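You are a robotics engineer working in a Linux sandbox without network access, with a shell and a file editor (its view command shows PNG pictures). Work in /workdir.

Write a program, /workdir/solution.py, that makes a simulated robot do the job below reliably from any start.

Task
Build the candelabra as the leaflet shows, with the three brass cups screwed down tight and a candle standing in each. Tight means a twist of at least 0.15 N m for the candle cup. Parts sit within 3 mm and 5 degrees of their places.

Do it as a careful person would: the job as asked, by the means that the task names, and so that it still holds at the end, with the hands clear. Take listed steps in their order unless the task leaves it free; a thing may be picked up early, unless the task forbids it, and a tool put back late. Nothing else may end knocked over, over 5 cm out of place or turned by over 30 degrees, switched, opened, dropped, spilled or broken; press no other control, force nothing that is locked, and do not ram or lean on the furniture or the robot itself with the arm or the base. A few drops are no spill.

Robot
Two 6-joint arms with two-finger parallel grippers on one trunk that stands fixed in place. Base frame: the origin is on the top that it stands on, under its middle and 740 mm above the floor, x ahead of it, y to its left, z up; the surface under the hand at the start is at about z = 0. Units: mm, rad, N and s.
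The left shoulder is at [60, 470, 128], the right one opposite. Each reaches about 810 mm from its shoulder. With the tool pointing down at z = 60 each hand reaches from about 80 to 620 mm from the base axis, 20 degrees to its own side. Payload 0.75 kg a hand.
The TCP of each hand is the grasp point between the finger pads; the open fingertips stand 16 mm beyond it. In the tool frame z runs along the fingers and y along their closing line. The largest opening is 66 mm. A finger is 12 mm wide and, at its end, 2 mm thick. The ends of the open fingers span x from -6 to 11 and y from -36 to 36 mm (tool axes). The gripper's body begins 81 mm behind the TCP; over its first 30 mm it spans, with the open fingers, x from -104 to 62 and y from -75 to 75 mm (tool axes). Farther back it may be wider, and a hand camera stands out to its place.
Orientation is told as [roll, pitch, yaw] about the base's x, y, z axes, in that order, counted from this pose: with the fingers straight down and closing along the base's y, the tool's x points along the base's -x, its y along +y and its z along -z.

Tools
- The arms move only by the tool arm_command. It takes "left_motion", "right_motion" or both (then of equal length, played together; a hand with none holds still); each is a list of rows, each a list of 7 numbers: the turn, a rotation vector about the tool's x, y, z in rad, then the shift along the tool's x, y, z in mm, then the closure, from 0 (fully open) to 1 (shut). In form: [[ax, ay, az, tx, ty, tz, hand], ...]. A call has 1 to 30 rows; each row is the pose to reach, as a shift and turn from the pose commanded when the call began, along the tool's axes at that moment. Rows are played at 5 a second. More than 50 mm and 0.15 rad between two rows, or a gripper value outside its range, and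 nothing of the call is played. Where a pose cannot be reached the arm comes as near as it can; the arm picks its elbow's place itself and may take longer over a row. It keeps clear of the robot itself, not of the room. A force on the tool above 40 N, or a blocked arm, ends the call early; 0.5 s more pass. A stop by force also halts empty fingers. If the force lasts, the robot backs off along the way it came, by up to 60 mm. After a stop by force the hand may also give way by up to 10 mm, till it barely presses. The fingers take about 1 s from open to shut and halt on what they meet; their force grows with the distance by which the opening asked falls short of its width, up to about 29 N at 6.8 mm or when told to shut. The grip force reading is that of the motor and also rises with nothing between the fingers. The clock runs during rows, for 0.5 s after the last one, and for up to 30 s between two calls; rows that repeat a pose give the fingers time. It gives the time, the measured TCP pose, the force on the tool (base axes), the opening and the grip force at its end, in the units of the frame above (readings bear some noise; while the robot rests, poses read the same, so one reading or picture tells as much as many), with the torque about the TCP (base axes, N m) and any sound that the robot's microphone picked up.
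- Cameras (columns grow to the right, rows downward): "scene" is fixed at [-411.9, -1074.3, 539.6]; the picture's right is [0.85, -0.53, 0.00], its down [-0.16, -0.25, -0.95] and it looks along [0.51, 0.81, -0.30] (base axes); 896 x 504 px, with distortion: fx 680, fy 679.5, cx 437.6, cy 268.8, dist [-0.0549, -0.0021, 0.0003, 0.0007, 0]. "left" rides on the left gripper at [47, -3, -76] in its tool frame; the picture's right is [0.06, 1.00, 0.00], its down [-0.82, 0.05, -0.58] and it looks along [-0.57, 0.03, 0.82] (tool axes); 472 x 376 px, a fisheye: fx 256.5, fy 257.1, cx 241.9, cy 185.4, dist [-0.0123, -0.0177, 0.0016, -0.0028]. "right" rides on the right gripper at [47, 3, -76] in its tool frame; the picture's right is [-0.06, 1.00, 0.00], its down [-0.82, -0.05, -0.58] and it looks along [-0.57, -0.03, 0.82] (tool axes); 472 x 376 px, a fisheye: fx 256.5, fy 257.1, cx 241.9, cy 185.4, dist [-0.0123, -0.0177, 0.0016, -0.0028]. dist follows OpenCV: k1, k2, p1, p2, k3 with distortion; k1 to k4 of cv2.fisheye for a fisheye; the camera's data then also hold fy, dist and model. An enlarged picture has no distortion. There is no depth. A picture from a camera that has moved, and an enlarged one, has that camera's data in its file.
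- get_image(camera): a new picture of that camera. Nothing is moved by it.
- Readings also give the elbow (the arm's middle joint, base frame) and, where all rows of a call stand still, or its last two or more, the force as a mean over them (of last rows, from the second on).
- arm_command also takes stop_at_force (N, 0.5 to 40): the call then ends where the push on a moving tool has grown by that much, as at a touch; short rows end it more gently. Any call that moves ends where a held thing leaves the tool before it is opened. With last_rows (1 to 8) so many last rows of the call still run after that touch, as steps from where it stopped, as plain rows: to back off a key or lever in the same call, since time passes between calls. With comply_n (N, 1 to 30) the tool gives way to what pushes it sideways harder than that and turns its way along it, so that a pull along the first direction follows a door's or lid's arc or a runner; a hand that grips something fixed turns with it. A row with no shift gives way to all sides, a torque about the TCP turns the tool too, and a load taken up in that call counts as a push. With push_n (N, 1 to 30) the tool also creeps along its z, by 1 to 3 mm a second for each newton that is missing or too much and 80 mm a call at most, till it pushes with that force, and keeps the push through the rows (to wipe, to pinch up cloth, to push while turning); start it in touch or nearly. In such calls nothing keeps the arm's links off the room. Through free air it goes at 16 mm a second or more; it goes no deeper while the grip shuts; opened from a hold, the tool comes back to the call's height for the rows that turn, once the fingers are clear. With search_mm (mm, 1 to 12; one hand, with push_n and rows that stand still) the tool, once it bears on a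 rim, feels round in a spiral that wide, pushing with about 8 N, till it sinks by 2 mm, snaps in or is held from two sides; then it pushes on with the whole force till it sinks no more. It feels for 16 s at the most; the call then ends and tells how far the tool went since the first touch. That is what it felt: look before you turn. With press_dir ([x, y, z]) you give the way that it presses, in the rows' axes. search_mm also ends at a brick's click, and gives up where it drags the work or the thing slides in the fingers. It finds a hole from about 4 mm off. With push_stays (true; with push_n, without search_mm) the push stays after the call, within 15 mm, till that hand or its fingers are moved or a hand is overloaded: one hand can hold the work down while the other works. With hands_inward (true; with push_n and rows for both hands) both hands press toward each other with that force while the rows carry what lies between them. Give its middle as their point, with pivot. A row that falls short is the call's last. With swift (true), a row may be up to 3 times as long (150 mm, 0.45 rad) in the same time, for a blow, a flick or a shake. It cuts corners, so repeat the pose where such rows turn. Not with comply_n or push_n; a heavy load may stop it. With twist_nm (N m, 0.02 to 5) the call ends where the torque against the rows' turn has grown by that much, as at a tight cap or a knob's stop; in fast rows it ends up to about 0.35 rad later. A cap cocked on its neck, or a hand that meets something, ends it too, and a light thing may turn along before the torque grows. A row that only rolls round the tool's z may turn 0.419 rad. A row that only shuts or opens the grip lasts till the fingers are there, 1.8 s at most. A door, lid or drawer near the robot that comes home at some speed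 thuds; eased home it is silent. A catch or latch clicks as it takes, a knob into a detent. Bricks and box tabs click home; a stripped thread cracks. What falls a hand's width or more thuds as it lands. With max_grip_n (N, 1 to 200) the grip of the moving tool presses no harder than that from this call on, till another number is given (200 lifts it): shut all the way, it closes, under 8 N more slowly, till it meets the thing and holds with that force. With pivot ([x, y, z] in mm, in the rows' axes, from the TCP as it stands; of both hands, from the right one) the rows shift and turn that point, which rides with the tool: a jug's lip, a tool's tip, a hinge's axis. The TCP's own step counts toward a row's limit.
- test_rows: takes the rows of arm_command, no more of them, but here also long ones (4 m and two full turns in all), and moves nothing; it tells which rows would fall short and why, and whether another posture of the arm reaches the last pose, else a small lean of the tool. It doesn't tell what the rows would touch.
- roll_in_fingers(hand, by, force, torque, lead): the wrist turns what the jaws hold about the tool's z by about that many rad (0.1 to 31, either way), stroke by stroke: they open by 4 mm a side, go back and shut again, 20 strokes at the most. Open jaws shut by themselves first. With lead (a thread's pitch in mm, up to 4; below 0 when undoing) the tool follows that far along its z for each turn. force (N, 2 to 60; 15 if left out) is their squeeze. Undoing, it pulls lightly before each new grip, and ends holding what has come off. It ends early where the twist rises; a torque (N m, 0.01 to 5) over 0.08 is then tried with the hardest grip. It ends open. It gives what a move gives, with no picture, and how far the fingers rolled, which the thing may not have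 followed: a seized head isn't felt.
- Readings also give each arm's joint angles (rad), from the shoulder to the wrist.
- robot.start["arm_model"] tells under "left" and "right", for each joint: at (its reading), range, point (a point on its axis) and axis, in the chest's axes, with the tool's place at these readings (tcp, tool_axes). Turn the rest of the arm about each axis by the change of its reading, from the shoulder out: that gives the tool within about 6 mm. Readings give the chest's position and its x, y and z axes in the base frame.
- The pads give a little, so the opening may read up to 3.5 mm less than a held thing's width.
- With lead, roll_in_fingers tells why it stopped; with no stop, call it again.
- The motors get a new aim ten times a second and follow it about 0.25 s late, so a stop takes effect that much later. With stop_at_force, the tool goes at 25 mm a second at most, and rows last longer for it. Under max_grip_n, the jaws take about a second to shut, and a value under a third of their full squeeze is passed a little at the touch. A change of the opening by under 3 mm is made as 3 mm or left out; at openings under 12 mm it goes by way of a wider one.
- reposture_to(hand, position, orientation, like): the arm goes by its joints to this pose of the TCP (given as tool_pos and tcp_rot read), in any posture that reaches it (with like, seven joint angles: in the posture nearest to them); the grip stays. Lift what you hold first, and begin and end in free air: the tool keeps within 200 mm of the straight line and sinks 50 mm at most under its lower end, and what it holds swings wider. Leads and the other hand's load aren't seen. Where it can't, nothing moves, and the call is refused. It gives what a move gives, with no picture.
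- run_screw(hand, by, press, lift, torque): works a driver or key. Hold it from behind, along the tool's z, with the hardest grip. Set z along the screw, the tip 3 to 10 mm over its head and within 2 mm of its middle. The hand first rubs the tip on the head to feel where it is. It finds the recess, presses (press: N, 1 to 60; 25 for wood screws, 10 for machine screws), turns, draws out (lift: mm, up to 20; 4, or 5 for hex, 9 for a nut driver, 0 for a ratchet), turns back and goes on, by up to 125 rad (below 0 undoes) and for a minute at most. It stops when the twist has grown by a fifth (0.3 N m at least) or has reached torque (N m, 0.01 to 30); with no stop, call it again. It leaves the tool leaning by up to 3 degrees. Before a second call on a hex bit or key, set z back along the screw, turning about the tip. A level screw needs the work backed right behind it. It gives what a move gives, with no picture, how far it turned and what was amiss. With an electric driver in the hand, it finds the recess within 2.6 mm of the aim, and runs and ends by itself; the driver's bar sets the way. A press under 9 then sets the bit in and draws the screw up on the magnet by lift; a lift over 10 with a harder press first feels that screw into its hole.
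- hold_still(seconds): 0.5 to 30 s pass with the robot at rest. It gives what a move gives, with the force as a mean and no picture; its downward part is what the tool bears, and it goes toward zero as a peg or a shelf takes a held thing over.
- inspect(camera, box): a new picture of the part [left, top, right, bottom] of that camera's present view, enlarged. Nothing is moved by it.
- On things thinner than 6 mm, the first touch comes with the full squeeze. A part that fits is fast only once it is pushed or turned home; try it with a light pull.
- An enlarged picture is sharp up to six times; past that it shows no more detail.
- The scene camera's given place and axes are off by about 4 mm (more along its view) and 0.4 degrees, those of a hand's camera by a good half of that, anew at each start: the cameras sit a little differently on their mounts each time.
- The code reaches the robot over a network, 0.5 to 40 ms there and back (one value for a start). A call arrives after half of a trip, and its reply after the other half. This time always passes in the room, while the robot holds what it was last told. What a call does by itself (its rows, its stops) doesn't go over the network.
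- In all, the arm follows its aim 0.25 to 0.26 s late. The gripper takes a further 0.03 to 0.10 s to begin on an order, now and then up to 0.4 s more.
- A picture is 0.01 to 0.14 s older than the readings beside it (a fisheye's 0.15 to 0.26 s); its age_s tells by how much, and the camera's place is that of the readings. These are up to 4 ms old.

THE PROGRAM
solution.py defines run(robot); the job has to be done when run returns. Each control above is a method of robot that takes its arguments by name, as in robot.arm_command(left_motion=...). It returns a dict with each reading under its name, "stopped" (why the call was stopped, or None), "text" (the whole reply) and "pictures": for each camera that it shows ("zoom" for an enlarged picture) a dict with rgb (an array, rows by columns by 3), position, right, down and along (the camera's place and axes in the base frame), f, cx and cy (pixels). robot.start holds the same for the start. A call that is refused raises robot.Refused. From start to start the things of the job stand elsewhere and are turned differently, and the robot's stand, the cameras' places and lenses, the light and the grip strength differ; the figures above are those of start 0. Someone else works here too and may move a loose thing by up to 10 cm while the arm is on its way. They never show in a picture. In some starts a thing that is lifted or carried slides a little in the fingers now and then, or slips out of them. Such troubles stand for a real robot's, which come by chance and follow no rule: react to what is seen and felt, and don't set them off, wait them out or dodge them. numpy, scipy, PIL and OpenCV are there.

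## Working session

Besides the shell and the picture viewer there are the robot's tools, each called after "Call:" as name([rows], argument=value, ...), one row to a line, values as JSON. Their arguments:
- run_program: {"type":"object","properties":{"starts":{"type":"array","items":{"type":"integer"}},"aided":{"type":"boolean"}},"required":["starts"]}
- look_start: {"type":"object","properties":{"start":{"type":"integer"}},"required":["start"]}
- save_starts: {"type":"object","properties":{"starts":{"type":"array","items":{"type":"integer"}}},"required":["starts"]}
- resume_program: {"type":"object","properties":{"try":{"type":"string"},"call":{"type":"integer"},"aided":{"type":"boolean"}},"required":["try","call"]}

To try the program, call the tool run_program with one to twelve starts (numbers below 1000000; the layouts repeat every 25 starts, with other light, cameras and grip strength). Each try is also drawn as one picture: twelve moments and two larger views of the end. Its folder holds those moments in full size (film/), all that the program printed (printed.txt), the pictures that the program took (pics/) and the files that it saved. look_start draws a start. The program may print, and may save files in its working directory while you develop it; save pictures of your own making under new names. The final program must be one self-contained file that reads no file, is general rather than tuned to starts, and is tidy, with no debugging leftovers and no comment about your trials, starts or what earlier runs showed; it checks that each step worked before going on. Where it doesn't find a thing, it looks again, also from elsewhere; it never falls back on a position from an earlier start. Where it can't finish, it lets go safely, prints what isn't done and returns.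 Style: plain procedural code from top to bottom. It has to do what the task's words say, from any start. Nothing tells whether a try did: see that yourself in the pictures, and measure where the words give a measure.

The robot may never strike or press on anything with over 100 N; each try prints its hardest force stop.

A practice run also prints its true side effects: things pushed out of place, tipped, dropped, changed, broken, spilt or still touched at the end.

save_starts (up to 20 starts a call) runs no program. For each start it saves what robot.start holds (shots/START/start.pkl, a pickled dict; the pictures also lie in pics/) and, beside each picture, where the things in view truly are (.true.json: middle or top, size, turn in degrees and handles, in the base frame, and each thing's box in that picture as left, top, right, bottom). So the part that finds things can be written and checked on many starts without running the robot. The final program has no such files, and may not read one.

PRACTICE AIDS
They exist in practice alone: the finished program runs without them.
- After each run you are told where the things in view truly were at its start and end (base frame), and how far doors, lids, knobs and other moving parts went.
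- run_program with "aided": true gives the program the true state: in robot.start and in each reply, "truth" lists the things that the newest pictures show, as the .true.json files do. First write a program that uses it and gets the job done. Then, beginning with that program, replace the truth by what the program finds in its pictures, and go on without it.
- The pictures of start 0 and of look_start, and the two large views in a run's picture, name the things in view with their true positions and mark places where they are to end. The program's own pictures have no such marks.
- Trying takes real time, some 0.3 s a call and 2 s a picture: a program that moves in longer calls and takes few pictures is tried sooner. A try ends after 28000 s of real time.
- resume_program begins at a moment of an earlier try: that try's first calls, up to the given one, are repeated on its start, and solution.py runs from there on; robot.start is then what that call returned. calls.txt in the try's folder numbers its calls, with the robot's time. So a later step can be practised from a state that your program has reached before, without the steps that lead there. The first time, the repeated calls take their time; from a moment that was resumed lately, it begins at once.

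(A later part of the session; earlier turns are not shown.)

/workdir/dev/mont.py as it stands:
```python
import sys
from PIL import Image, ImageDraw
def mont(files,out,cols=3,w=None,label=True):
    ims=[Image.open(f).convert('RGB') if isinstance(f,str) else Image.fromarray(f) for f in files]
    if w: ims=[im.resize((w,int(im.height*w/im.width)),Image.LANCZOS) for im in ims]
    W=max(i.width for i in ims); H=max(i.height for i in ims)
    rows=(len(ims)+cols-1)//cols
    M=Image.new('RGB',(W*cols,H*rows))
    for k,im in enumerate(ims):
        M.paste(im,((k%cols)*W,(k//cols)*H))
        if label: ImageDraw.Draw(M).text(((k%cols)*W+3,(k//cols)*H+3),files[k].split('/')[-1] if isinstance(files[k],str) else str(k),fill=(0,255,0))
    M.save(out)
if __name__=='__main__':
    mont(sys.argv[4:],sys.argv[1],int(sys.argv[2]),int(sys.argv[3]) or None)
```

```bash
cd /workdir; sed -n 1,300p dev/p6.py
```

```text
# ---------------------------------------------------------------- taking and putting down

# For each kind: its width, how high on it the pads bear, how far beyond the TCP on the fingers, and the tool's tilts.
GRIPS = {'foot': (8, 135, 5, (0, 0.2, 0.4, 0.6)), 'stem': (52, 36, 3, (0.45, 0.6, 0.75)), 'collar': (28, 8.5, 11.5, (0.3, 0.45, 0.6)),
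         'arm': (26, 19, 5, (0.3, 0.45, 0.6)), 'pan': (52, 10, 11, (0, -0.2, -0.4)), 'cup': (29, 24, 6, (0,)),
         'candle': (21, 58, 3, (0.6, 0.72, 0.85))}
SPINS = [about_z(angle) for angle in np.arange(0, 2 * np.pi, np.pi / 16)]


def tool_for(hold, place, axes, back=0):
    """The tool pose that has a thing with this hold (its pose in the tool's frame) at a place and axes, or so far short of it."""
    tool = axes @ hold[1].T
    return place - tool @ (hold[0] + UP * back), tool


def hold_of(thing):
    return thing['place'], thing['axes']


def open_gap(thing):
    return min(66, GRIPS[thing['kind']][0] + 16)


def best_placing(hand, thing, hold, targets, lift):
    """Of some target poses for a thing, the one that the hand serves best, also lift mm higher: its cost and the pose."""
    balls, discs = hand_balls(open_gap(thing)), surroundings(hand, [thing])
    square = np.eye(3) if thing['kind'] == 'arm' else about_z(np.arctan2(*hold[1][1, :2]))
    options = []
    for place, axes in targets:
        postures = [joints_for(hand, *tool_for(hold, place + UP * height, axes @ square)) for height in (0, lift)]
        cost = max(map(strain, postures))
        if thing['kind'] == 'cup' and cost < np.inf and place[2] > 100:
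            cost += (postures[0][5] + 2) ** 2
        options.append((cost, (place, axes @ square), postures))
    best = np.inf, None
    for cost, pose, postures in sorted(options, key=lambda option: option[0]):
        if cost >= best[0]:
            break
        room = min(clearance(hand, q, balls, discs) for q in postures)
        if room > 0.5 and cost + 6 / (room + 1) < best[0]:
            best = cost + 6 / (room + 1), pose
    return best


def holds(thing, tilt, height):
    """The ways to hold a thing at a height, with the tool at a tilt to its axis and the fingertips off the ground; each with a cost."""
    axes, headings, depth = pose_of(thing)[1], np.arange(0, 2 * np.pi, np.pi / 12), GRIPS[thing['kind']][2]
    if quarters(thing) == 1:
        headings = np.arctan2(-axes[2, 1], -axes[2, 0]) + np.pi * (tilt < 0) + np.array([0, -0.25, 0.25, -0.5, 0.5])
        height, depth = (28, 13) if thing['kind'] == 'arm' else (height, depth)
    for heading in headings:
        grip = leaning(heading, tilt).T
        up = grip @ axes[2]
        beyond = 6 * abs(up[0]) - (16 - depth) * up[2]
        raised = max(0, 1.4 + beyond + open_gap(thing) / 2 * abs(up[1]) + underside(thing['kind'], axes) - height * axes[2, 2])
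        if beyond - raised > 1:
            yield 0.3 * raised + 6 * abs(up[1]), (UP * depth - grip @ UP * height - up * [raised, 0, raised], grip)


def grips(hand, thing, tilts, discs):
    """The holds in which the hand can take a thing where it is, with their costs, cheapest first."""
    kind, opened = thing['kind'], hand_balls(open_gap(thing))
    balls, above_tips, found = np.r_[opened, hand_balls(GRIPS[kind][0] + 4)], opened[opened[:, 2] < -5], []
    for shift in (0, 15, 32, 50) if kind == 'candle' and thing['astray'] else (0,):
        for tilt in tilts:
            for cost, hold in holds(thing, tilt, GRIPS[kind][1] + shift):
                postures = [joints_for(hand, *tool_for(hold, *pose_of(thing), back)) for back in (0, 25, 60)]
                cost += max(map(strain, postures)) + 15 * max(0, -tilt) * (quarters(thing) == 0) + shift / 10
                if cost < np.inf and all(clearance(hand, q, balls, discs) > -1.5 for q in postures):
                    room = min(clearance(hand, q, above_tips, discs) for q in postures)
                    found += [(cost + 15 / room, hold)] if room > 2 else []
    return sorted(found, key=lambda grip: grip[0])


def plan_grip(hand, thing, tilts, targets, lift):
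    """The hold with which the hand can both take a thing and bring it to one of the targets, or None."""
    best, placings = (np.inf, None), {}
    for cost, hold in grips(hand, thing, tilts, surroundings(hand)):
        if cost >= best[0]:
            break
        alike = tuple(np.round(np.r_[hold[0], 50 * (hold[1].ravel() if thing['kind'] == 'arm' else hold[1][:, 2])]))
        if alike not in placings:
            placings[alike] = best_placing(hand, thing, hold, targets, lift)[0]
        if cost + placings[alike] < best[0]:
            best = cost + placings[alike], hold
    trace('note', f'grip {thing["kind"]} q{quarters(thing)} cost {best[0]:.1f}', best[1] and np.degrees(np.arccos(-best[1][1][2, 2])))  #DEV
    return best[1]


def home_in(hand, goal, tolerance, tries=6):
    """Brings the tool within a tolerance of a pose (given by a function, as the belief may change); gives up where it is held back."""
    ahead = [np.inf, np.inf]
    for _ in range(tries):
        (place, axes), (wanted, wanted_axes) = pose_of(hand), goal()
        miss, square = (wanted - place) @ axes, np.linalg.norm(turn_of(axes @ wanted_axes.T)) < 0.03
        trace('note', '   home', miss, np.degrees(turn_of(axes @ wanted_axes.T)))  #DEV
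        ahead.append(miss[2])
        level = square and abs(miss[2]) < 0.7 + 1.2 * tolerance
        if level and np.linalg.norm(miss[:2]) < tolerance:
            return True
        if min(ahead[-2:]) > 3 and ahead[-1] > 0.7 * ahead[-3] > 2:
            break
        if level and np.linalg.norm(miss) < 4:
            nudge(hand, place, wanted - place, [0, 1, 2], [3, 4])
        elif not glide(hand, wanted, wanted_axes) and hand['reply']['stopped']:
            break
    return False


def arrive(hand, goal, tolerance):
    """Homes in on a pose, with a second try, and tells whether the tool is at least near it."""
    return any(home_in(hand, goal, tolerance, tries) or np.linalg.norm(goal()[0] - pose_of(hand)[0]) < 3 for tries in (6, 2)
               if tries == 6 or not hand['reply']['stopped'])


def allow_slip(thing, amount):
    """A held thing may slide between the pads and swing about the line that joins them; the arm may also turn on its hub."""
    loosen(thing, np.array([1, 0.2, 1, 0.005, 0.03, 0.005]) * amount, about=UP * GRIPS[thing['kind']][2])
    loosen(thing, [0, 0, 0, 0, 0, 0.1 * amount * (thing['kind'] == 'arm')], thing['axes'])


def allow_nudges(amount=1.0):
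    """The candelabra may have slid a little, and its arm may have swung."""
    for thing in things:
        if thing['fitted']:
            sigmas = {'foot': [1.5, 1.5, 0, 0, 0, 0.01], 'arm': [0.1, 0.1, 0.05, 0.004, 0.004, 0.04]}
            loosen(thing, np.array(sigmas.get(thing['kind'], [0.1, 0.1, 0.05, 0.002, 0.002, 0])) * amount)


def sighted(hand, thing, point=None, reach=0):
    """Sees a thing; where it is not as expected, looks again and allows for more of an unseen move."""
    lean = 0.01 if thing['kind'] == 'candle' or thing['astray'] else 0.003
    for amount in (0, 2, 5, 11)[:3 + (thing['on'] is hand)]:
        doubt_posture(hand, 0.0005 * amount * (thing['on'] is not hand))
        if thing['on'] is hand:
            allow_slip(thing, amount)
        elif thing['fitted']:
            allow_nudges(amount)
        else:
            loosen(thing, np.array([1.5, 1.5, 0.3, lean, lean, 0.03]) * amount)
        if see(hand, thing, point, reach):
            return True
    return False


def find(hand, thing, point=None, reach=0):
    if not sighted(hand, thing, point, reach):
        raise Stuck('the %s is not where it was expected' % thing['kind'])


def take(hand, thing, tilts, targets, lift):
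    """Takes a thing and lifts it clear of its rest; tells whether there was a hold that also serves one of the targets."""
    def goal(back):
        return tool_for(hold, *pose_of(thing), back)

    hold = plan_grip(hand, thing, tilts, targets, lift)
    if hold is None:
        return False
    set_fingers(hand, open_gap(thing))
    go_to(hand, joints_for(hand, *goal(60)))
    find(hand, thing)
    home_in(hand, lambda: goal(28), 2.5, 2)
    find(hand, thing)
    arrived = arrive(hand, lambda: goal(0), 1.2)
    if arrived:
        find(hand, thing)
    if not (arrived and arrive(hand, lambda: goal(0), 0.8 if thing['kind'] == 'cup' else 1.2)):
        tcp, tool = goal(0)
        if quarters(thing) != 1:
            state['fixtures'] += [(None, disc(tcp + tool @ [0, sign * open_gap(thing) / 2, 16], UP, 3, -8, 3)) for sign in (1, -1)]
        raise Stuck('the hand does not get to the %s' % thing['kind'])
    set_fingers(hand, 0)
    trace('note', 'gap', hand['gap'], hand['reply'][hand['side'] + '_grip_force'])  #DEV
    if abs(hand['gap'] + 1 - GRIPS[thing['kind']][0]) > 4:
        raise Stuck('the %s is not between the pads' % thing['kind'])
    hand_over(thing, hand)
    loosen(thing, [0.7, 1.5, 0.7, 0.012, 0.012, 0.012])
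    allow_slip(thing, 1)
    see(hand, thing)
    trace('note', 'hold', thing['place'] - hold[0], np.degrees(turn_of(thing['axes'] @ hold[1].T)))  #DEV
    shift_by(hand, UP * 34, 8)
    allow_slip(thing, 1)
    thing['sunk'] = -99
    find(hand, thing)
    trace('note', 'hold', thing['place'] - hold[0], np.degrees(turn_of(thing['axes'] @ hold[1].T)))  #DEV
    return True


def back_off(hand):
    shift_by(hand, -45 * pose_of(hand)[1][:, 2], 15)


def let_go(hand, thing, on):
    hand_over(thing, on)
    set_fingers(hand, open_gap(thing) - 4)
    back_off(hand)


def put_down(hand, thing, targets):
    """Sets the held thing on the table in one of the target poses."""
    def goal(height):
        return tool_for(hold_of(thing), pose[0] + UP * height, pose[1])

    pose = best_placing(hand, thing, hold_of(thing), targets, 25)[1]
    if pose is None:
        raise Stuck('there is no room to put the %s down' % thing['kind'])
    go_to(hand, joints_for(hand, *goal(25)))
    allow_slip(thing, 1)
    sighted(hand, thing)
    home_in(hand, lambda: goal(6), 3, 3)
    glide(hand, *goal(-5), 4, touching=True)
    let_go(hand, thing, None)
    settle(thing, None, [*thing['place'][:2], pose[0][2]], pose[1], [4, 4, 0.2, 0.002, 0.002, 0.01])


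def fitting_tilts(thing):
    """The tool's tilts to a thing's axis in which it can go straight from where it is to its seat."""
    return (GRIPS[thing['kind']][3], () if thing['kind'] in ('pan', 'cup') else (0.7, 0.85, 1.0), ())[quarters(thing)]


def righting_tilts(thing):
    """The tilts in which a thing can be given a quarter turn toward upright."""
    return quarters(thing) * QUARTER - np.array([0.6, 0.7, 0.8])


def free_spots(hand, thing, angle):
    """Poses on free table, for a thing tipped by an angle, from which the hand can well take it for its next step."""
    kind, lying = thing['kind'], 1 < angle < 2
    balls, discs, spots, rated = balls_of(PARTS[kind]), surroundings(hand, [thing]), [], []
    for spot in (np.array([x, y, 0]) for x in range(110, 421, 30) for y in range(-200, 251, 30)):
        outward = (spot - SHOULDERS[hand['side']])[:2]
        for aside in () if np.linalg.norm(outward) > 540 else (-2.2, -1.7, -1.2, 1.2, 1.7, 2.2) if lying else (0,):
            axes = tipped(kind, np.arctan2(*outward[::-1]) + aside, angle)
            place = spot - axes @ middle_of(thing) * [1, 1, 0] - UP * underside(kind, axes)
            spots.append((gaps(np.c_[balls[:, :3] @ axes.T + place, balls[:, 3]], discs[1:]).min(), place, axes))
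    spots = [spot for spot in spots if spot[0] > 10]
    for room, place, axes in spots[::len(spots) // 120 + 1]:
        there = dict(thing, on=None, place=place, axes=axes, astray=False)
        ways = grips(hand, there, fitting_tilts(there) or righting_tilts(there), np.r_[discs, discs_of(None, [there])])
        rated += [(ways[0][0] + 60 / room, place, axes)] if ways else []
    rated.sort(key=lambda spot: spot[0])
    return [(place, axes @ spin) for _, place, axes in rated[:25 if lying else 10] for spin in SPINS[::16 if lying else 2]]


def stand_by(hand):
    """Has a hand set down what it holds, and takes it out of the way."""
    for thing in carried(hand):
        set_aside(hand, thing)
    park(hand)


def change_to(hand):
    if state['working'] is not hand:
        stand_by(other_hand(hand))
        state['working'] = hand


def set_aside(hand, thing):
    """Puts a held thing on free table in any way that its hold allows."""
    angles = {'foot': (0,), 'arm': (QUARTER, QUARTER - 0.4), 'candle': (QUARTER, QUARTER - 0.4)}.get(thing['kind'], (0, QUARTER, 0.5))
    for angle in angles:
        targets = free_spots(hand, thing, angle)
        if best_placing(hand, thing, hold_of(thing), targets, 25)[1] is not None:
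            break
    put_down(hand, thing, targets)
    lose(thing)


def set_right(hand, thing):
    """Gives a thing that can't be taken as it lies a quarter turn toward upright, or else a better place."""
    count = quarters(thing)
    ways = [(righting_tilts(thing), (count - 1) * (QUARTER - 0.15))] if count and thing['kind'] != 'arm' else []
    ways.append((count * QUARTER + np.array([0, 0.35, -0.35, 0.7, -0.7]), count * QUARTER))
    ways = [(np.r_[tilts, -tilts] if count == 1 else tilts, free_spots(hand, thing, angle)) for tilts, angle in ways]
    for helper in (hand, other_hand(hand)):
        change_to(helper)
        for tilts, targets in ways:
            if take(helper, thing, tilts, targets, 25):
                put_down(helper, thing, targets)
                lose(thing)
                change_to(hand)
                return find_again(hand, thing)
    raise Stuck('there is no room to grip the %s' % thing['kind'])


def fetch(hand, thing, targets, lift):
    """Takes a thing in a hold that serves one of the targets, setting it right first where need be."""
    for _ in range(5):
        if take(hand, thing, fitting_tilts(thing), targets, lift):
            return
        set_right(hand, thing)
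    raise Stuck('the %s does not come to lie right' % thing['kind'])


# ---------------------------------------------------------------- fitting

def find_candelabra(hand):
    """Looks where the candelabra stands now and how its arm is turned; where that isn't clear, also from other sides."""
```

```bash
cd /workdir; sed -n 301,600p dev/p6.py; cat dev/p7.py dev/p8.py
```

```text
    foot, arms = state['foot'], [thing for thing in things if thing['fitted'] and thing['kind'] == 'arm']
    for aside, swing in ((0, 0.08), (0.5, 0.25), (-0.5, 0.5)):
        loosen(foot, [12, 12, 0, 0, 0, 0.03])
        if not (known(foot) and go_and_view(hand, point_of(foot, UP * 70), 280, 250, (aside, 0.3, 0)) and see(hand, foot)):
            find_again(hand, foot)
        for arm in arms:
            loosen(arm, np.array([3, 3, 4, 0.04, 0.04, 1]) * swing)
        if all(sighted(hand, arm) for arm in arms):
            return
    raise Stuck('the arm of the candelabra is not where it was')


def look_at_frame(hand):
    """Takes a look at the parts that carry the others."""
    for thing in things:
        if thing['fitted'] and thing['kind'] in ('foot', 'arm'):
            see(hand, thing)


def lower_onto(hand, thing, host, seat, tip, spins):
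    """Brings the held thing over a seat of the host and lowers it past the tip that stands this high above the seat."""
    def point(height):
        return point_of(host, seat + UP * height)

    pose = best_placing(hand, thing, hold_of(thing), [(point(0), axes) for axes in spins], tip + 30)[1]
    if pose is None:
        raise Stuck('there is no room to place the %s' % thing['kind'])

    def goal(height):
        return tool_for(hold_of(thing), point(height), pose[1])

    def miss():
        """How high the thing is over the tip, and how far beside it the shoulder alone would lower it."""
        place = pose_of(thing)[0]
        way = slopes_at(hand, place)[:, 1]
        height = (place - point(tip))[2]
        trace('note', '  offset', place - point(tip), np.degrees(relative(thing, host)[1][:2, 2]), hand['reply'][hand['side'] + '_ft_force'])  #DEV
        return height, place - way * height / way[2] - point(tip)

    def look():
        see(hand, host, seat + UP * (tip - 5), 25)
        find(hand, thing)

    def centre(tolerance):
        for _ in range(6):
            aside = miss()[1] + drift
            if np.linalg.norm(aside) < tolerance:
                break
            nudge(hand, pose_of(thing)[0], -aside, [0, 1], [3, 4])

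    def sink(height, touching=False):
        nudge(hand, pose_of(thing)[0], UP * (height - miss()[0]), [2], [1], touching=touching)

    tcp, tool = goal(tip + 30)
    go_to(hand, joints_for(hand, tcp - tool[:, 0] * {'pan': 42, 'cup': 15}.get(thing['kind'], 0), tool))
    allow_slip(thing, 0.6)
    find(hand, thing)
    look_at_frame(hand)
    find(hand, host, seat + UP * (tip - 5), 25)
    drift = np.zeros(3)
    for _ in range(5):
        for _ in range(4):
            q = joints_for(hand, *goal(tip))
            if q is None:
                raise Stuck('the place of the %s is out of reach' % thing['kind'])
            q[1] += 13 / slopes_at(hand, point(tip))[2, 1]
            follow(hand, [q], 12)
            height, aside = miss()
            if np.linalg.norm(aside) < 3 and abs(height - 13) < 4:
                break
        look()
        centre(1.2)
        for _ in range(4):
            if miss()[0] < 6:
                break
            sink(4)
        look()
        centre(0.5)
        sink(-4 if thing['kind'] == 'cup' else -8, True)
        allow_slip(thing, 1)
        allow_nudges(0.5)
        look()
        height, aside = miss()
        if height < (-0.6 if thing['kind'] == 'cup' else -2.5):
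            break
        drift += 0.7 * unit(aside)
        trace('note', 'RETRY')  #DEV
    else:
        raise Stuck('the %s does not go on' % thing['kind'])
    if thing['kind'] != 'cup':
        if tip > 15:
            for height in np.linspace(tip - 8, 4, 2 + int(tip / 40))[1:]:
                glide(hand, *goal(height), 8)
                miss()  #DEV
        sink(-tip - 2, True)
        miss()  #DEV


def check_seat(hand, thing, host, seat):
    """Looks how far a part that was let go is off its seat, and notes whether it is fitted; a cup is once its thread has caught."""
    play = 0.025 if thing['kind'] == 'candle' else 0.008
    axes = pose_of(host)[1].T @ pose_of(thing)[1]
    allow_nudges()
    settle(thing, host, seat, about_z(np.arctan2(axes[1, 0], axes[0, 0])), [0.4, 0.4, 2, play, play, 0.1])
    forget(thing)
    things.append(thing)
    thing['fitted'] = True
    look_at_frame(hand)
    off = np.linalg.norm(thing['place'] - seat) if sighted(hand, thing) else np.inf
    thing['fitted'] = bool(off < (5.8 if thing['kind'] == 'cup' else 2.8))
    trace('note', 'placed', thing['kind'], thing['place'] - seat, np.degrees(thing['axes'][:2, 2]), thing['fitted'])  #DEV
    return off


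PITCH = 1.25
FIRM, LEAST = 0.27, 0.2


def twist(hand, count):
    """The wrist's torque about the tool's z as a mean of some readings; about 0.04 N m of it is the joint's own friction."""
    felt = []
    while len(felt) < count:
        if felt:
            send(hand, [hand['aim']])
        felt.append(-np.array(hand['reply'][hand['side'] + '_torque']) @ read_pose(hand['reply'], hand['side'])[1][:, 2])
    return np.mean(felt)


def roll(hand, angle, **options):
    """Turns the wrist and sinks as the thread does."""
    place, axes = hand['aim']
    angles = np.linspace(0, angle, 2 + int(angle / 0.125))[1:]
    done = send(hand, [(place + axes[:, 2] * PITCH * a / (2 * np.pi), axes @ about_z(a)) for a in angles], **options)
    trace('rolled', hand)  #DEV
    return done


def run_down(hand, far_to_go):
    """Turns a held cup as far as the wrist goes, and tells whether it came to bear before that."""
    for _ in range(50):
        if hand['joints'][5] > 2.4:
            return False
        if not (roll(hand, min(2.4, 2.55 - hand['joints'][5]), twist_nm=0.12) if far_to_go else roll(hand, 0.12)):
            break
        if twist(hand, 1) > 0.09 and twist(hand, 3) > 0.105:
            break
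    return True


def tighten(hand):
    """Turns a held cup in small steps until it is tight or the pads slip, and gives the torque that it bore."""
    start, gap, best = pose_of(hand)[0], hand['gap'], 0.0
    for _ in range(12):
        roll(hand, 0.035)
        best = max(best, twist(hand, 3 if twist(hand, 1) > 0.17 else 1))
        if best > FIRM or np.linalg.norm(pose_of(hand)[0] - start) > 3 or hand['gap'] < max(23, gap - 1.2):
            break
    trace('note', f'felt {best:.3f} in {_ + 1} steps, drift {np.linalg.norm(pose_of(hand)[0] - start):.1f}, gap {gap} {hand["gap"]}')  #DEV
    return best


def askew(cup):
    """Whether a held cup's axis is too far off the wrist's for screwing."""
    return np.linalg.norm(cup['axes'][:2, 2]) > 0.08 or np.linalg.norm(cup['place'][:2]) > 3


def screw_down(hand, cup, host, seat):
    """Screws on a cup stroke by stroke, pressing lightly so that the thread does not lift the candelabra."""
    def goal(back=0):
        tool = pose_of(hand)[1]
        return point_of(cup, UP * (sum(GRIPS['cup'][1:3]) + back)), turn(np.cross(tool[:, 2], -pose_of(host)[1][:, 2])) @ tool

    if not carried(hand):
        above = joints_for(hand, goal(35)[0], DOWN)
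        go_to(hand, None if above is None else np.r_[above[:5], -2.5])
        find(hand, cup)
    height, torques = (relative(cup, host)[0] - seat)[2], [0.0]
    for _ in range(12):
        if not carried(hand):
            if not arrive(hand, goal, 0.8):
                raise Stuck('the hand does not get to the cup')
            set_fingers(hand, 0)
            nudge(hand, pose_of(hand)[0], -2.5 * UP, [2], [1], touching=True)
            trace('rolled', hand)  #DEV
        torques.append(tighten(hand) if torques[-1] > 0.16 or run_down(hand, height > 2.3) else 0.0)
        follow(hand, [hand['joints']], 8, touching=True)
        if carried(hand):
            allow_slip(cup, 1)
            allow_nudges()
            look_at_frame(hand)
            if sighted(hand, cup) and (relative(cup, host)[0] - seat)[2] > 5.3:
                raise Stuck('the thread of the cup does not catch')
            trace('note', 'caught', relative(cup, host)[0] - seat)  #DEV
            hand_over(cup, host)
        set_fingers(hand, 42)
        tight = max(torques) >= max(LEAST, FIRM - 0.017 * sum(torque > 0.16 for torque in torques))
        if not tight:
            q = joints_for(hand, *goal(), hand['joints'])
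            follow(hand, [np.r_[(hand['joints'] if q is None else q)[:5], -2.5]], 45)
        height = check_seat(hand, cup, host, seat)
        if tight and height < 1.8:
            back_off(hand)
            return
        if tight or not cup['fitted']:
            raise Stuck('the cup does not run down its thread')
    raise Stuck('the cup does not get tight')


def over_seat(thing, host, seat, tip):
    offset = pose_of(thing)[0] - point_of(host, seat)
    return np.linalg.norm(offset[:2]) < 20 and -10 < offset[2] < tip + 50


def lift_off(hand, thing, host, seat, tip):
    if over_seat(thing, host, seat, tip):
        shift_by(hand, UP * max(5, (point_of(host, seat + UP * (tip + 25)) - pose_of(thing)[0])[2]), 8)


def take_stock(hand, thing, host, seat, tip):
    """Frees the hand, and looks what has become of the candelabra and of the part that is to go on it."""
    at_seat = over_seat(thing, host, seat, tip)
    if carried(hand):
        lift_off(hand, thing, host, seat, tip)
        return find_candelabra(hand)
    set_fingers(hand, open_gap(thing))
    back_off(hand)
    find_candelabra(hand)
    if at_seat:
        for aside in (0.3, -0.5, 0.9):
            if go_and_view(hand, point_of(host, seat + middle_of(thing)), 230, 150, (aside, 0.5, 0)) and check_seat(hand, thing, host, seat) < np.inf:
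                return
        thing['fitted'] = False
        lose(thing)
    find_again(hand, thing)


def fit_part(hand, thing, host, seat, tip, spins=SPINS):
    """Fits a part on its seat, over the tip that stands this high above it; after a mishap, takes stock and goes on."""
    for attempt in range(7):
        try:
            fresh = state['working'] is not hand
            change_to(hand)
            if attempt or thing['fitted']:
                take_stock(hand, thing, host, seat, tip)
            elif fresh:
                find_candelabra(hand)
            if not thing['fitted']:
                targets = [(point_of(host, seat), axes) for axes in spins]
                if carried(hand) and (not sighted(hand, thing) or thing['kind'] == 'cup' and askew(thing)
                                      or best_placing(hand, thing, hold_of(thing), targets, tip + 30)[1] is None):
                    set_aside(hand, thing)
                    find_again(hand, thing)
                if not carried(hand):
                    fetch(hand, thing, targets, tip + 30)
                    lift_off(hand, thing, host, seat, tip)
                lower_onto(hand, thing, host, seat, tip, spins)
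            if thing['kind'] == 'cup':
                if carried(hand) and askew(thing):
                    raise Stuck('the cup has slid in the fingers')
                screw_down(hand, thing, host, seat)
            elif carried(hand):
                let_go(hand, thing, host)
                check_seat(hand, thing, host, seat)
            if thing['fitted']:
                return
            raise Stuck('the %s does not sit right' % thing['kind'])
        except Stuck as trouble:
            print('Setback:', trouble)
            trace('note', 'TROUBLE', trouble)  #DEV
    thing['fitted'] = False
    raise Stuck('the %s could not be fitted' % thing['kind'])


# ---------------------------------------------------------------- the job

# Where both hands reach the candelabra, and how its arm is turned so that both ends lie about as far from either shoulder.
SITE, ARM_YAW = np.array([262.0, 45, 0]), 0.44


def find_kit(foot, stem, collar, arm, pans, cups, candles):
    """Finds the parts, and learns from them how each arm differs from its readings."""
    left, right = hands['left'], hands['right']
    for_left, for_right = pans + cups, [stem, arm, collar] + candles
    for hand in (left, right):
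        shift_by(hand, UP * (320 - pose_of(hand)[0][2]))
    park(right)
    survey(left, [foot], [(260, 120), (330, 60), (180, 120), (260, 220), (260, 0), (380, 160)])
    calibrate(left, pose_of(foot)[0] + UP * 60, 260, [(0, 0, 1.4), (0.6, 0.5, 0), (-0.6, 0.5, 0)])
    survey(left, for_left, [(265, 375), (300, 430), (200, 330), (200, 460), (300, 300), (265, 375)])
    note_leaflet(left, cups)
    calibrate(left, np.mean([pose_of(thing)[0] for thing in for_left], 0), 200, [(0, 0, 1.4), (0, 0, -1.4)])
    stations = [(305, -295), (370, -310), (200, -350), (300, -180), (220, -220), (400, -400), (305, -295)]
    survey(right, [stem], stations)
    calibrate(right, pose_of(stem)[0] + UP * 35, 230, [(0, 0, 1.4), (0.6, 0.5, 0), (-0.6, 0.5, 0)])
    survey(right, for_right, stations)
    calibrate(right, np.mean([pose_of(thing)[0] for thing in for_right], 0), 200, [(0, 0, 1.4), (0, 0, -1.4)])
    note_boards(arm, cups, candles)


def place_foot(foot):
    """The left hand carries the foot by its rod to the site, until the right hand finds it there."""
    left, right = hands['left'], hands['right']
    targets = [(SITE, axes) for axes in SPINS]
    for attempt in range(6):
        try:
            change_to(left)
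            if attempt and not carried(left):
                set_fingers(left, open_gap(foot))
                back_off(left)
                find_again(left, foot)
            if np.linalg.norm(pose_of(foot)[0] - SITE) > 15 and not carried(left):
                fetch(left, foot, targets, 25)
            if carried(left):
                put_down(left, foot, targets)
                find(left, foot)
            change_to(right)
            find_candelabra(right)
            calibrate(right, point_of(foot, UP * 60), 200, [(0.6, 0.6, 0.7), (-0.6, 0.6, -0.7)])
            find(right, foot)
            if np.linalg.norm(pose_of(foot)[0] - SITE) < 28:
                foot['fitted'] = True
                return
        except Stuck as trouble:
            print('Setback:', trouble)
            trace('note', 'TROUBLE', trouble)  #DEV
    raise Stuck('the foot could not be brought to where both hands reach it')


def next_of(group):
    """The waiting part of a group that lies nearest to the middle of the table."""
    return min((thing for thing in group if not thing['fitted']), key=lambda thing: abs(thing['place'][1]))


def clear_hands():
    """Sets down whatever is still held, and takes the hands away."""
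    for hand in sorted(hands.values(), key=lambda hand: hand is not state['working']):
        for _ in range(3):
            try:
                stand_by(hand)
                break
            except (Stuck, state['robot'].Refused) as trouble:
                print('Setback:', trouble)


def run(robot):
    begin(robot)
    left, right = hands['left'], hands['right']
    foot, stem, collar, arm = (new_thing(kind) for kind in ('foot', 'stem', 'collar', 'arm'))
    pans, cups, candles = ([new_thing(kind) for _ in range(3)] for kind in ('pan', 'cup', 'candle'))
    threads = [(foot, UP * 153), (arm, STUDS[0]), (arm, STUDS[1])]
    state['foot'] = foot
    try:
        find_kit(foot, stem, collar, arm, pans, cups, candles)
        place_foot(foot)
        fit_part(right, stem, foot, UP * 34, 132)
        fit_part(right, collar, foot, UP * 109, 57)
        fit_part(right, arm, foot, UP * 123, 43, [about_z(ARM_YAW), about_z(ARM_YAW + np.pi)])
        for host, seat in threads:
            fit_part(left, next_of(pans), host, seat, 13)
        for host, seat in threads:
            fit_part(left, next_of(cups), host, seat + UP * 5.4, 7.6)
        for cup in sorted(cups, key=lambda cup: -np.linalg.norm(pose_of(cup)[0] - SHOULDERS['right'])):
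            fit_part(right, next_of(candles), cup, UP * 15, 21)
        for candle in candles:
            fit_part(right, candle, candle['on'], UP * 15, 21)
    except (Stuck, robot.Refused) as trouble:
        print('Stopped:', trouble)
    clear_hands()
    missing = [thing['kind'] for thing in [foot, stem, collar, arm] + pans + cups + candles if not thing['fitted']]
    print('Not done, as these parts are not fitted: ' + ', '.join(missing) if missing else 'The candelabra is built.')
```

```bash
cd /workdir; cat dev/dbg.py dev/x1.py dev/plan.py dev/drop.py dev/ev.sh dev/sum.sh
```

```text
# ---------------------------------------------------------------- DEV
import pickle
np.set_printoptions(precision=1, suppress=True, linewidth=200)
LOG = open('log.txt', 'w', buffering=1)


def log(*a):
    print(*a, file=LOG)


DEV = dict(n=0, wide=[], follow=[], views=[], pics=True, truth=None, t=0, calls=0, last=0)
NAMES = {'candelabra foot': ('foot', 83), 'china stem': ('stem', 37.5), 'brass collar': ('collar', 7), 'brass arm': ('arm', 2), 'drip pan': ('pan', 6.5), 'candle cup': ('cup', 18), 'dinner candle': ('candle', 70)}


def truth_of(thing):
    place, axes = pose_of(thing)
    best = None
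    for t in DEV['truth'] or []:
        if NAMES.get(t['name'], (0,))[0] == thing['kind']:
            d = place + axes[:, 2] * NAMES[t['name']][1] - t['centre']
            if best is None or np.linalg.norm(d) < np.linalg.norm(best[0]):
                best = d, t
    return '' if best is None else f" err{best[0]} true{best[1]['centre']} tilt{best[1].get('tilt')}/{np.degrees(np.arccos(np.clip(axes[2, 2], -1, 1))):.0f} yaw{best[1].get('yaw')}"


def trace(what, *a):
    if what == 'note':
        log(f"[{DEV['t']:.0f}]", *a)
    if what == 'sent':
        hand, reply = a
        DEV['t'] = reply['t']
        DEV.setdefault('keys', set(reply))
        new = [k for k in set(reply) - DEV['keys'] if not any(w in k for w in ('mean', 'joints allow', 'stopped in', 'truth', 'pictures', 'stops so far', 'out of reach'))]
        if new:
            log('NEWKEY', {k: str(reply[k])[:80] for k in new})
        if reply['stopped'] or not reply['text'].startswith('t:'):
            log(f"[{DEV['t']:.0f}] !!", reply['stopped'], '|', reply['text'].split('t: ')[0][:400])
    if what == 'rolled':
        hand = a[0]
        r, side = hand['reply'], hand['side']
        log(f"[{DEV['t']:.0f}] rolled q5 {hand['joints'][5]:.2f} tcp{pose_of(hand)[0]} aim-read{hand['aim'][0] - r[side + '_tool_pos']} F{r[side + '_ft_force']} tw{twist(hand, 1):.2f} gap{hand['gap']} grip{r[side + '_grip_force']}")
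    if what == 'follow':
        hand, goal, cmd, way, touching = a
        DEV['follow'].append((hand['side'], DEV['t'], goal, cmd, way, hand['joints'].copy(), touching, len(carried(hand))))
    if what == 'wide':
        hand, picture, station = a
        DEV['wide'].append(dict(side=hand['side'], tint=hand['tint'], camera=pose_of(hand['camera']), station=station, truth=DEV['truth'], others=[(o['kind'], *pose_of(o)) for o in things],
                                pic=dict(f=picture['f'], cx=picture['cx'], cy=picture['cy'], png=cv2.imencode('.png', picture['rgb'])[1])))
    if what == 'close':
        hand, picture, thing, middle = a
        DEV.setdefault('close', []).append(dict(side=hand['side'], tint=hand['tint'], camera=pose_of(hand['camera']), middle=middle, kind=thing['kind'], truth=DEV['truth'], n=DEV['n'],
                                others=[(o['kind'], *pose_of(o)) for o in things],
                                pic=dict(f=picture['f'], cx=picture['cx'], cy=picture['cy'], png=cv2.imencode('.png', picture['rgb'])[1])))
    if what == 'see':
        hand, thing, picture, found, good = a
        DEV['n'] += 1
        place, axes = pose_of(thing)
        s = f"[{DEV['t']:.0f}]  see#{DEV['n']} {hand['side'][0]} {thing['kind']} {'ok' if good else 'NO'}"
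        if found:
            s += f" q{found['quality']:.2f} s{found['surprise']:.0f} sh{found['share']:.1f} mv{found['move'][:3]}{np.degrees(found['move'][3:])} d{np.linalg.norm(found['place']):.0f}"
        log(s + truth_of(thing))
        if picture and DEV['pics']:
            im = picture['rgb'].copy()
            im[~picture['clear']] = im[~picture['clear']] // 2 + np.uint8([0, 0, 40])
            for u, h in zip(found['at'], found['hits']) if found else ():
                cv2.circle(im, tuple(np.int32(u * 16)), 14, (0, 255, 0) if h > .5 else (255, 0, 0), -1, cv2.LINE_AA, 4)
            cv2.imwrite(f"v{DEV['n']:03d}.jpg", im[::-1, ::-1, ::-1])
            if found:
                DEV['views'].append(dict(n=DEV['n'], kind=thing['kind'], side=hand['side'], held=thing['on'] is hand, good=good, tint=hand['tint'], sunk=thing['sunk'],
                                         pic=dict(f=picture['f'], cx=picture['cx'], cy=picture['cy'], png=cv2.imencode('.png', picture['rgb'])[1]),
                                         place=found['place'] - found['axes'] @ found['point'], axes=found['axes'], quality=found['quality'],
                                         others=[(o['kind'], *relative(o, hand['camera'])[:2]) for o in things if o is not thing]))


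class Spy:
    def __init__(self, robot):
        self.robot, self.start, self.Refused = robot, robot.start, robot.Refused
        DEV['truth'] = robot.start.get('truth')

    def __getattr__(self, name):
        def call(**k):
            r = getattr(self.robot, name)(**k)
            DEV['calls'] += 1
            DEV['last'] = r.get('t')
            if r.get('truth'):
                DEV['truth'] = r['truth']
            return r
        return call


def dev_save():
    pickle.dump(dict(follow=DEV['follow'], views=DEV['views'], wide=DEV['wide'], close=DEV.get('close')), open('dev.pkl', 'wb'))
    for side, hand in hands.items():
        log(side, 'offsets', hand['error'][:6] * 1e3, hand['error'][12:], 'cam', hand['camera']['place'] - hand['mount'][0])
    for thing in things:
        place, axes = pose_of(thing)
        log(thing['kind'], place, np.degrees(axes[:2, 2]))


def checkpoint(label):
    state['robot'].hold_still(seconds=0.5)
    log(f"=== {label}: call {DEV['calls']} t {DEV['last']}")
    pickle.dump((label, {k: v for k, v in state.items() if k != 'robot'}, hands, things, DEV['calls'], DEV['truth']), open(f"ck_{DEV['last']:.1f}.pkl", 'wb'))


def restore(robot):
    import glob
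    import os
    if robot.start['t'] < 1:
        return None
    path = max(glob.glob(f"/workdir/runs/*/ck_{robot.start['t']:.1f}.pkl"), key=os.path.getmtime)
    label, s, h, t, DEV['calls'], truth = pickle.load(open(path, 'rb'))
    state.update(s, robot=Spy(robot)); hands.update(h); things[:] = t
    DEV['truth'] = truth
    log('restored', path, label)
    return label


def run(robot):
    label = restore(robot)
    if label is None:
        begin(Spy(robot))
        state['kit'] = [new_thing(k) for k in ['foot', 'stem', 'collar', 'arm'] + ['pan'] * 3 + ['cup'] * 3 + ['candle'] * 3]
    left, right = hands['left'], hands['right']
    kit = state['kit']
    (foot, stem, collar, arm), pans, cups, candles = kit[:4], kit[4:7], kit[7:10], kit[10:]
    state['foot'] = foot

    def s_find():
        find_kit(foot, stem, collar, arm, pans, cups, candles)
        place_foot(foot)

    def s_stack():
        fit_part(right, stem, foot, UP * 34, 132)
        fit_part(right, collar, foot, UP * 109, 57)
        fit_part(right, arm, foot, UP * 123, 43, [about_z(ARM_YAW), about_z(ARM_YAW + np.pi)])

    def s_pans():
        for host, seat in ((foot, UP * 153), (arm, STUDS[0]), (arm, STUDS[1])):
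            fit_part(left, next_of(pans), host, seat, 13)

    def s_cups():
        for host, seat in ((foot, UP * 153), (arm, STUDS[0]), (arm, STUDS[1])):
            fit_part(left, next_of(cups), host, seat + UP * 5.4, 7.6)

    def s_candles():
        for cup in sorted(cups, key=lambda t: -np.linalg.norm(pose_of(t)[0] - SHOULDERS['right'])):
            fit_part(right, next_of(candles), cup, UP * 15, 21)
        for candle in candles:
            if candle['fitted']:
                fit_part(right, candle, candle['on'], UP * 15, 21)

    steps = [s_find, s_stack, s_pans, s_cups, s_candles]
    try:
        for step in steps[[s.__name__ for s in steps].index(label) if label else 0:]:
            if step.__name__ != label:
                checkpoint(step.__name__)
            step()
        print('DONE')
    except Exception as trouble:
        import traceback
        log(traceback.format_exc())
        print('FAILED', step.__name__, repr(trouble))
    finally:
        dev_save()
    clear_hands()

PLAN = dict(foot=.5, stem=1, collar=1, arm=1, pan=.6, cup=.7, candle=.7)


import os
START = int(os.getcwd().split('start')[-1])
RNG = np.random.default_rng(START)
DROPPED = set()
_follow, _fit = follow, fit_part


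def follow(hand, path, pace, touching=False, **options):
    load = carried(hand)
    if load and load[0]['kind'] in PLAN and load[0]['at'].start not in DROPPED and (pace == 30 or pace == 8 and RNG.random() < 0.3):
        DROPPED.add(load[0]['at'].start)
        if RNG.random() < PLAN[load[0]['kind']]:
            qs = np.array([hand['joints']] + list(path))
            s = np.r_[0, np.cumsum(np.linalg.norm(np.diff(qs[:, :3], axis=0), axis=1) + 1e-6)]
            at = (RNG.uniform(0.6, 1) if pace == 8 else 0.85 * RNG.random() ** 2.5) * s[-1]
            _follow(hand, [q for q, k in zip(qs[1:], s[1:]) if k < at] + [np.array([np.interp(at, s, c) for c in qs.T])], pace)
            log('DROP', load[0]['kind'], pose_of(load[0])[0])
            print('DROP', load[0]['kind'], pose_of(load[0])[0].round())
            lose(load[0])
            set_fingers(hand, 66)
            send(hand, [hand['aim']] * 8)
            raise Stuck('-')
    return _follow(hand, path, pace, touching, **options)


def fit_part(hand, thing, host, *a):
    try:
        if host is not None and host['fitted']:
            _fit(hand, thing, host, *a)
    except Stuck as trouble:
        if thing['kind'] in ('stem', 'collar', 'arm'):
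            raise
        log('GAVE UP', trouble)
        print('GAVE UP', trouble)
        clear_hands()
        thing['place'] = thing['place'] + [0, 1e4, 0]
        forget(thing)
#!/bin/bash
# ev.sh run [from to]: events of a run
grep -E 'DROP|TROUBLE|GAVE|examine|grip |placed|!!|NEWKEY|leaflet|Error|FAILED|RETRY' runs/$1/log.txt | awk -v a=${2:-0} -v b=${3:-99999} '{t=$1; gsub(/[^0-9]/,"",t); if (substr($1,1,1)=="[") last=t+0; if (last>=a && last<=b) print}' | sed -E 's/\[\{.name.: .leaflet., //; s/.size.*yaw/yaw/; s/, .tilt.*//; s/([0-9]\.[0-9])[0-9]{4,}/\1/g' | cut -c1-${4:-130} | uniq -s 6
#!/bin/bash
# short digest of runs
for d in "$@"; do echo "## $d  NO:$(grep -c 'NO q' $d/log.txt)"; grep "===\|!!\|felt\|RETRY\|TROUBLE\|NEWKEY\|Error\|Stuck:" $d/log.txt | grep -v "torque grew\|^    \|SOUND" | sed 's/ mv\[.*true/ true/; s/; the commanded pose is now the measured one//' | cut -c1-130 | awk '/===/{printf "%s%s ", $2, $6; next}{print}' | head -40; echo; done
```

```bash
cd /workdir; bash dev/ev.sh 032_start4 300 520 160; echo; awk '{t=$1; gsub(/[^0-9]/,"",t); if (substr($1,1,1)=="[") last=t+0; if (last>=325 && last<=345) print}' runs/032_start4/log.txt | cut -c1-200
```

```text
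[324] placed collar [0.  0.1 0.2] [0.1 0. ] True
[324] grip arm q0 cost 2.5 17.1
[340] TROUBLE the arm is not where it was expected
DROP arm [277.1 -96.6 182.9]
NEWKEY {'heard': 'thud'}
[348] TROUBLE -
[360] examine arm 0.66 at [ 226. -134.   19.] [-1.   0.2  0. ]
[382] grip arm q1 cost 2.5 57.2
[399] TROUBLE the arm is not where it was expected
[424] !! stopped in row 4 (right hand): the held thing left the tool; the commanded pose is now the measured one | 
[424] TROUBLE the arm slipped out of the fingers
[438] examine arm 0.79 at [345.  -9.  19.] [ 1.  -0.2  0. ]
[460] grip arm q1 cost 4.4 57.2
[476] TROUBLE the arm is not where it was expected
[498] RETRY
[513] placed arm [ 0.1 -0.2 -0.4] [ 0.  -0.1] True

[326] way 28 2 [16, 26]
[330]  see#113 r arm ok q0.79 s0 sh0.8 mv[ 0.   0.3 -0.2][-0.2 -0.1 -0.1] d151 err[-4.7 -2.8 -0.9] true[270.0, -260.0, 42.0] tilt0/0 yaw-90.0
[330]    home [-0.2  1.1 32.9] [ 0.3 -0.2  0. ]
[333]    home [-0.3  0.3  0.6] [-0.1 -0.1 -0.1]
[333]  see#114 r arm ok q0.74 s0 sh0.8 mv[-0.   0.2 -0.1][-0.1 -0.1 -0. ] d121 err[-4.7 -2.8 -0.8] true[270.0, -260.0, 42.0] tilt0/0 yaw-90.0
[333]    home [ 0.1  0.6 28.6] [ 0.2 -0.  -0.1]
[335]    home [-0.2 -0.  -1.1] [ 0.1  0.3 -0.1]
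[335]  see#115 r arm ok q0.72 s0 sh0.8 mv[-0.1  0.2 -0.3][-0.   0.1 -0.1] d94 err[-4.7 -2.8 -0.8] true[270.0, -260.0, 42.0] tilt0/0 yaw-90.0
[335]    home [-0.4  0.3 -1.1] [ 0.3  0.3 -0.1]
[337] gap 24.6 22.0
[337]  see#116 r arm ok q0.67 s0 sh0.7 mv[ 0.  -0.4  0.3][0.2 0.3 0. ] d93 err[-4.2 -2.5 -0.2] true[270.0, -260.0, 42.0] tilt0/0 yaw-90.0
[337] hold [ 0.5 -0.  -2. ] [-0.1  0.3 -0.4]
[340]  see#117 r arm NO q0.24 s7 sh0.8 mv[-0.4  0.1  3.3][-1.6  8.3 -6.4] d96 err[-4.3 -2.9 21.5] true[269.0, -261.0, 53.0] tilt2/1 yaw-83.0
[340]  see#118 r arm NO q0.21 s2 sh0.8 mv[-0.4 -0.1  3.5][-2.7  9.1 -7.2] d96 err[-4.2 -2.9 21.6] true[269.0, -261.0, 53.0] tilt2/1 yaw-83.0
[340]  see#119 r arm NO q0.32 s5 sh0.6 mv[ -0.1 -15.5   7.2][-3.9  1.8 -0.7] d103 err[-4.2 -2.9 21.7] true[269.0, -261.0, 53.0] tilt2/1 yaw-83.0
[340]  see#120 r arm NO q0.36 s2 sh0.7 mv[ -0.2 -17.9  10.5][  0.4 -19.5  15.7] d107 err[-4.1 -2.8 21.8] true[269.0, -261.0, 53.0] tilt2/1 yaw-83.0
[340] TROUBLE the arm is not where it was expected
[340] way 28 0 [11, 48]
DROP arm [277.1 -96.6 182.9]
NEWKEY {'heard': 'thud'}
```

```bash
cd /workdir; R=runs/032_start4; python3 dev/mont.py dev/a.png 3 400 $R/v116.jpg $R/v117.jpg $R/v120.jpg; awk '{t=$1; gsub(/[^0-9]/,"",t); if (substr($1,1,1)=="[") last=t+0; if (last>=395 && last<=426 || last>=473 && last<=480) print}' runs/032_start4/log.txt | grep -v home | cut -c1-200; grep -n "DROP" -B1 -A1 dev/drop.py | head -5
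```

```text
[396] gap 25.5 22.3
[396]  see#129 r arm ok q0.53 s0 sh1.0 mv[-0.2 -0.3  0.1][0.5 0.4 0. ] d101 err[-2.3 -1.8  0.4] true[243.0, -133.0, 15.0] tilt80/80 yaw-107.0
[396] hold [-0.5 -0.1 -0.5] [-0.4  0.2 -0.1]
[399]  see#130 r arm NO q0.22 s2 sh1.0 mv[-0.1 -0.8 -0.4][ 0.  -9.  -0.5] d101 err[ 5.2 -3.8 13.4] true[236.0, -133.0, 33.0] tilt40/80 yaw-98.0
[399]  see#131 r arm NO q0.22 s1 sh1.0 mv[-0.2  1.3 -0.5][  0.6 -15.7  -1.1] d100 err[ 5.2 -3.8 13.5] true[236.0, -133.0, 33.0] tilt40/80 yaw-98.0
[399]  see#132 r arm NO q0.26 s1 sh1.0 mv[-0.4  1.3  7.1][-2.2 -9.5 -1. ] d107 err[ 5.2 -3.6 13.6] true[236.0, -133.0, 33.0] tilt40/80 yaw-98.0
[399]  see#133 r arm NO q0.33 s1 sh0.9 mv[ 0.4  1.3 13.7][-30.5   9.4  -0.4] d114 err[ 5.2 -4.6 13.7] true[236.0, -132.0, 33.0] tilt40/80 yaw-98.0
[399] TROUBLE the arm is not where it was expected
[399] way 28 0 [22, 77]
[406]  see#134 r foot ok q0.74 s0 sh1.0 mv[-0.2 -0.3 -0. ][0. 0. 0.] d328 err[ 0.4 -2.7  0. ] true[253.0, 37.0, 83.0] tilt0/0 yaw-74.0
[406]  see#135 r arm NO q0.22 s1 sh1.0 mv[-0.3 -6.3  8.2][-2.4 -5.5 -2.6] d110 err[ -5.5 -16.    8.3] true[232.0, -18.0, 220.0] tilt11/49 yaw-178.0
[406]  see#136 r arm NO q0.21 s1 sh1.0 mv[-0.6 -5.4  6. ][-3.6 -6.3 -3. ] d108 err[ -5.5 -15.9   8.3] true[232.0, -18.0, 220.0] tilt11/49 yaw-178.0
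[406]  see#137 r arm NO q0.23 s0 sh1.0 mv[-0.5 -6.6  8.6][-4.3 -2.2 -1.6] d111 err[ -5.5 -15.9   8.3] true[232.0, -18.0, 220.0] tilt11/49 yaw-178.0
[406]  see#138 r arm NO q0.31 s1 sh0.6 mv[-0.4 -0.3 14.5][-30.   29.9  -2.4] d115 err[ -5.5 -15.9   8.2] true[232.0, -18.0, 220.0] tilt11/49 yaw-178.0
[406] way 28 3 [76, 25]
[419]  see#139 r arm NO q0.28 s1 sh0.8 mv[ 0.8 -3.7 21.9][-18.1  31.7  -2.3] d123 err[-2.4  1.3 13.2] true[347.0, -12.0, 29.0] tilt54/90 yaw65.0
[419]  see#140 r arm NO q0.24 s3 sh0.8 mv[  1.5 -11.6  41.2][-31.3 -77.3  -2.2] d144 err[-2.4  1.3 14.1] true[347.0, -12.0, 28.0] tilt54/90 yaw65.0
[419]  see#141 r arm NO q0.25 s3 sh0.9 mv[  0.3 -12.3  42.5][-28.8 -82.4  -3.6] d145 err[-2.5  1.2 14. ] true[347.0, -12.0, 28.0] tilt55/90 yaw65.0
[419]  see#142 r arm NO q0.25 s2 sh1.0 mv[  0.9 -10.2  43.9][-24.9  91.1   4.9] d146 err[-2.5  1.2 14. ] true[347.0, -12.0, 28.0] tilt55/90 yaw65.0
[424] !! stopped in row 4 (right hand): the held thing left the tool; the commanded pose is now the measured one | 
[424] TROUBLE the arm slipped out of the fingers
[473] gap 24.6 21.9
[473]  see#151 r arm ok q0.49 s0 sh0.9 mv[-0.1 -0.3  0.1][0.1 0.  0.2] d101 err[ 0.1 -4.1  0.4] true[333.0, 0.0, 13.0] tilt90/90 yaw78.0
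[473] hold [ 0.1  0.2 -0.4] [0.  0.2 0.6]
[476]  see#152 r arm NO q0.34 s1 sh0.9 mv[ 0.3  1.2 -0.1][-0.3 -6.5 -0.2] d100 err[-0.8 -4.8  3.4] true[332.0, -1.0, 39.0] tilt84/91 yaw76.0
[476]  see#153 r arm NO q0.35 s0 sh1.0 mv[0.4 1.3 0.5][-1.2 -5.6 -0.2] d101 err[-0.7 -4.8  3.6] true[332.0, -1.0, 39.0] tilt84/91 yaw76.0
[476]  see#154 r arm NO q0.31 s0 sh0.9 mv[ 0.3 -0.7  2.9][ -3.9 -12.   -0. ] d104 err[-0.7 -4.8  3.8] true[332.0, -1.0, 39.0] tilt83/91 yaw76.0
[476]  see#155 r arm NO q0.36 s0 sh0.9 mv[ 0.4  1.4 -1.3][-4.9 -2.1  1.1] d99 err[-0.7 -4.5  4. ] true[332.0, -1.0, 39.0] tilt83/90 yaw76.0
[476] TROUBLE the arm is not where it was expected
[476] way 28 3 [24, 81]
5-RNG = np.random.default_rng(START)
6:DROPPED = set()
7-_follow, _fit = follow, fit_part
--
11-    load = carried(hand)
```

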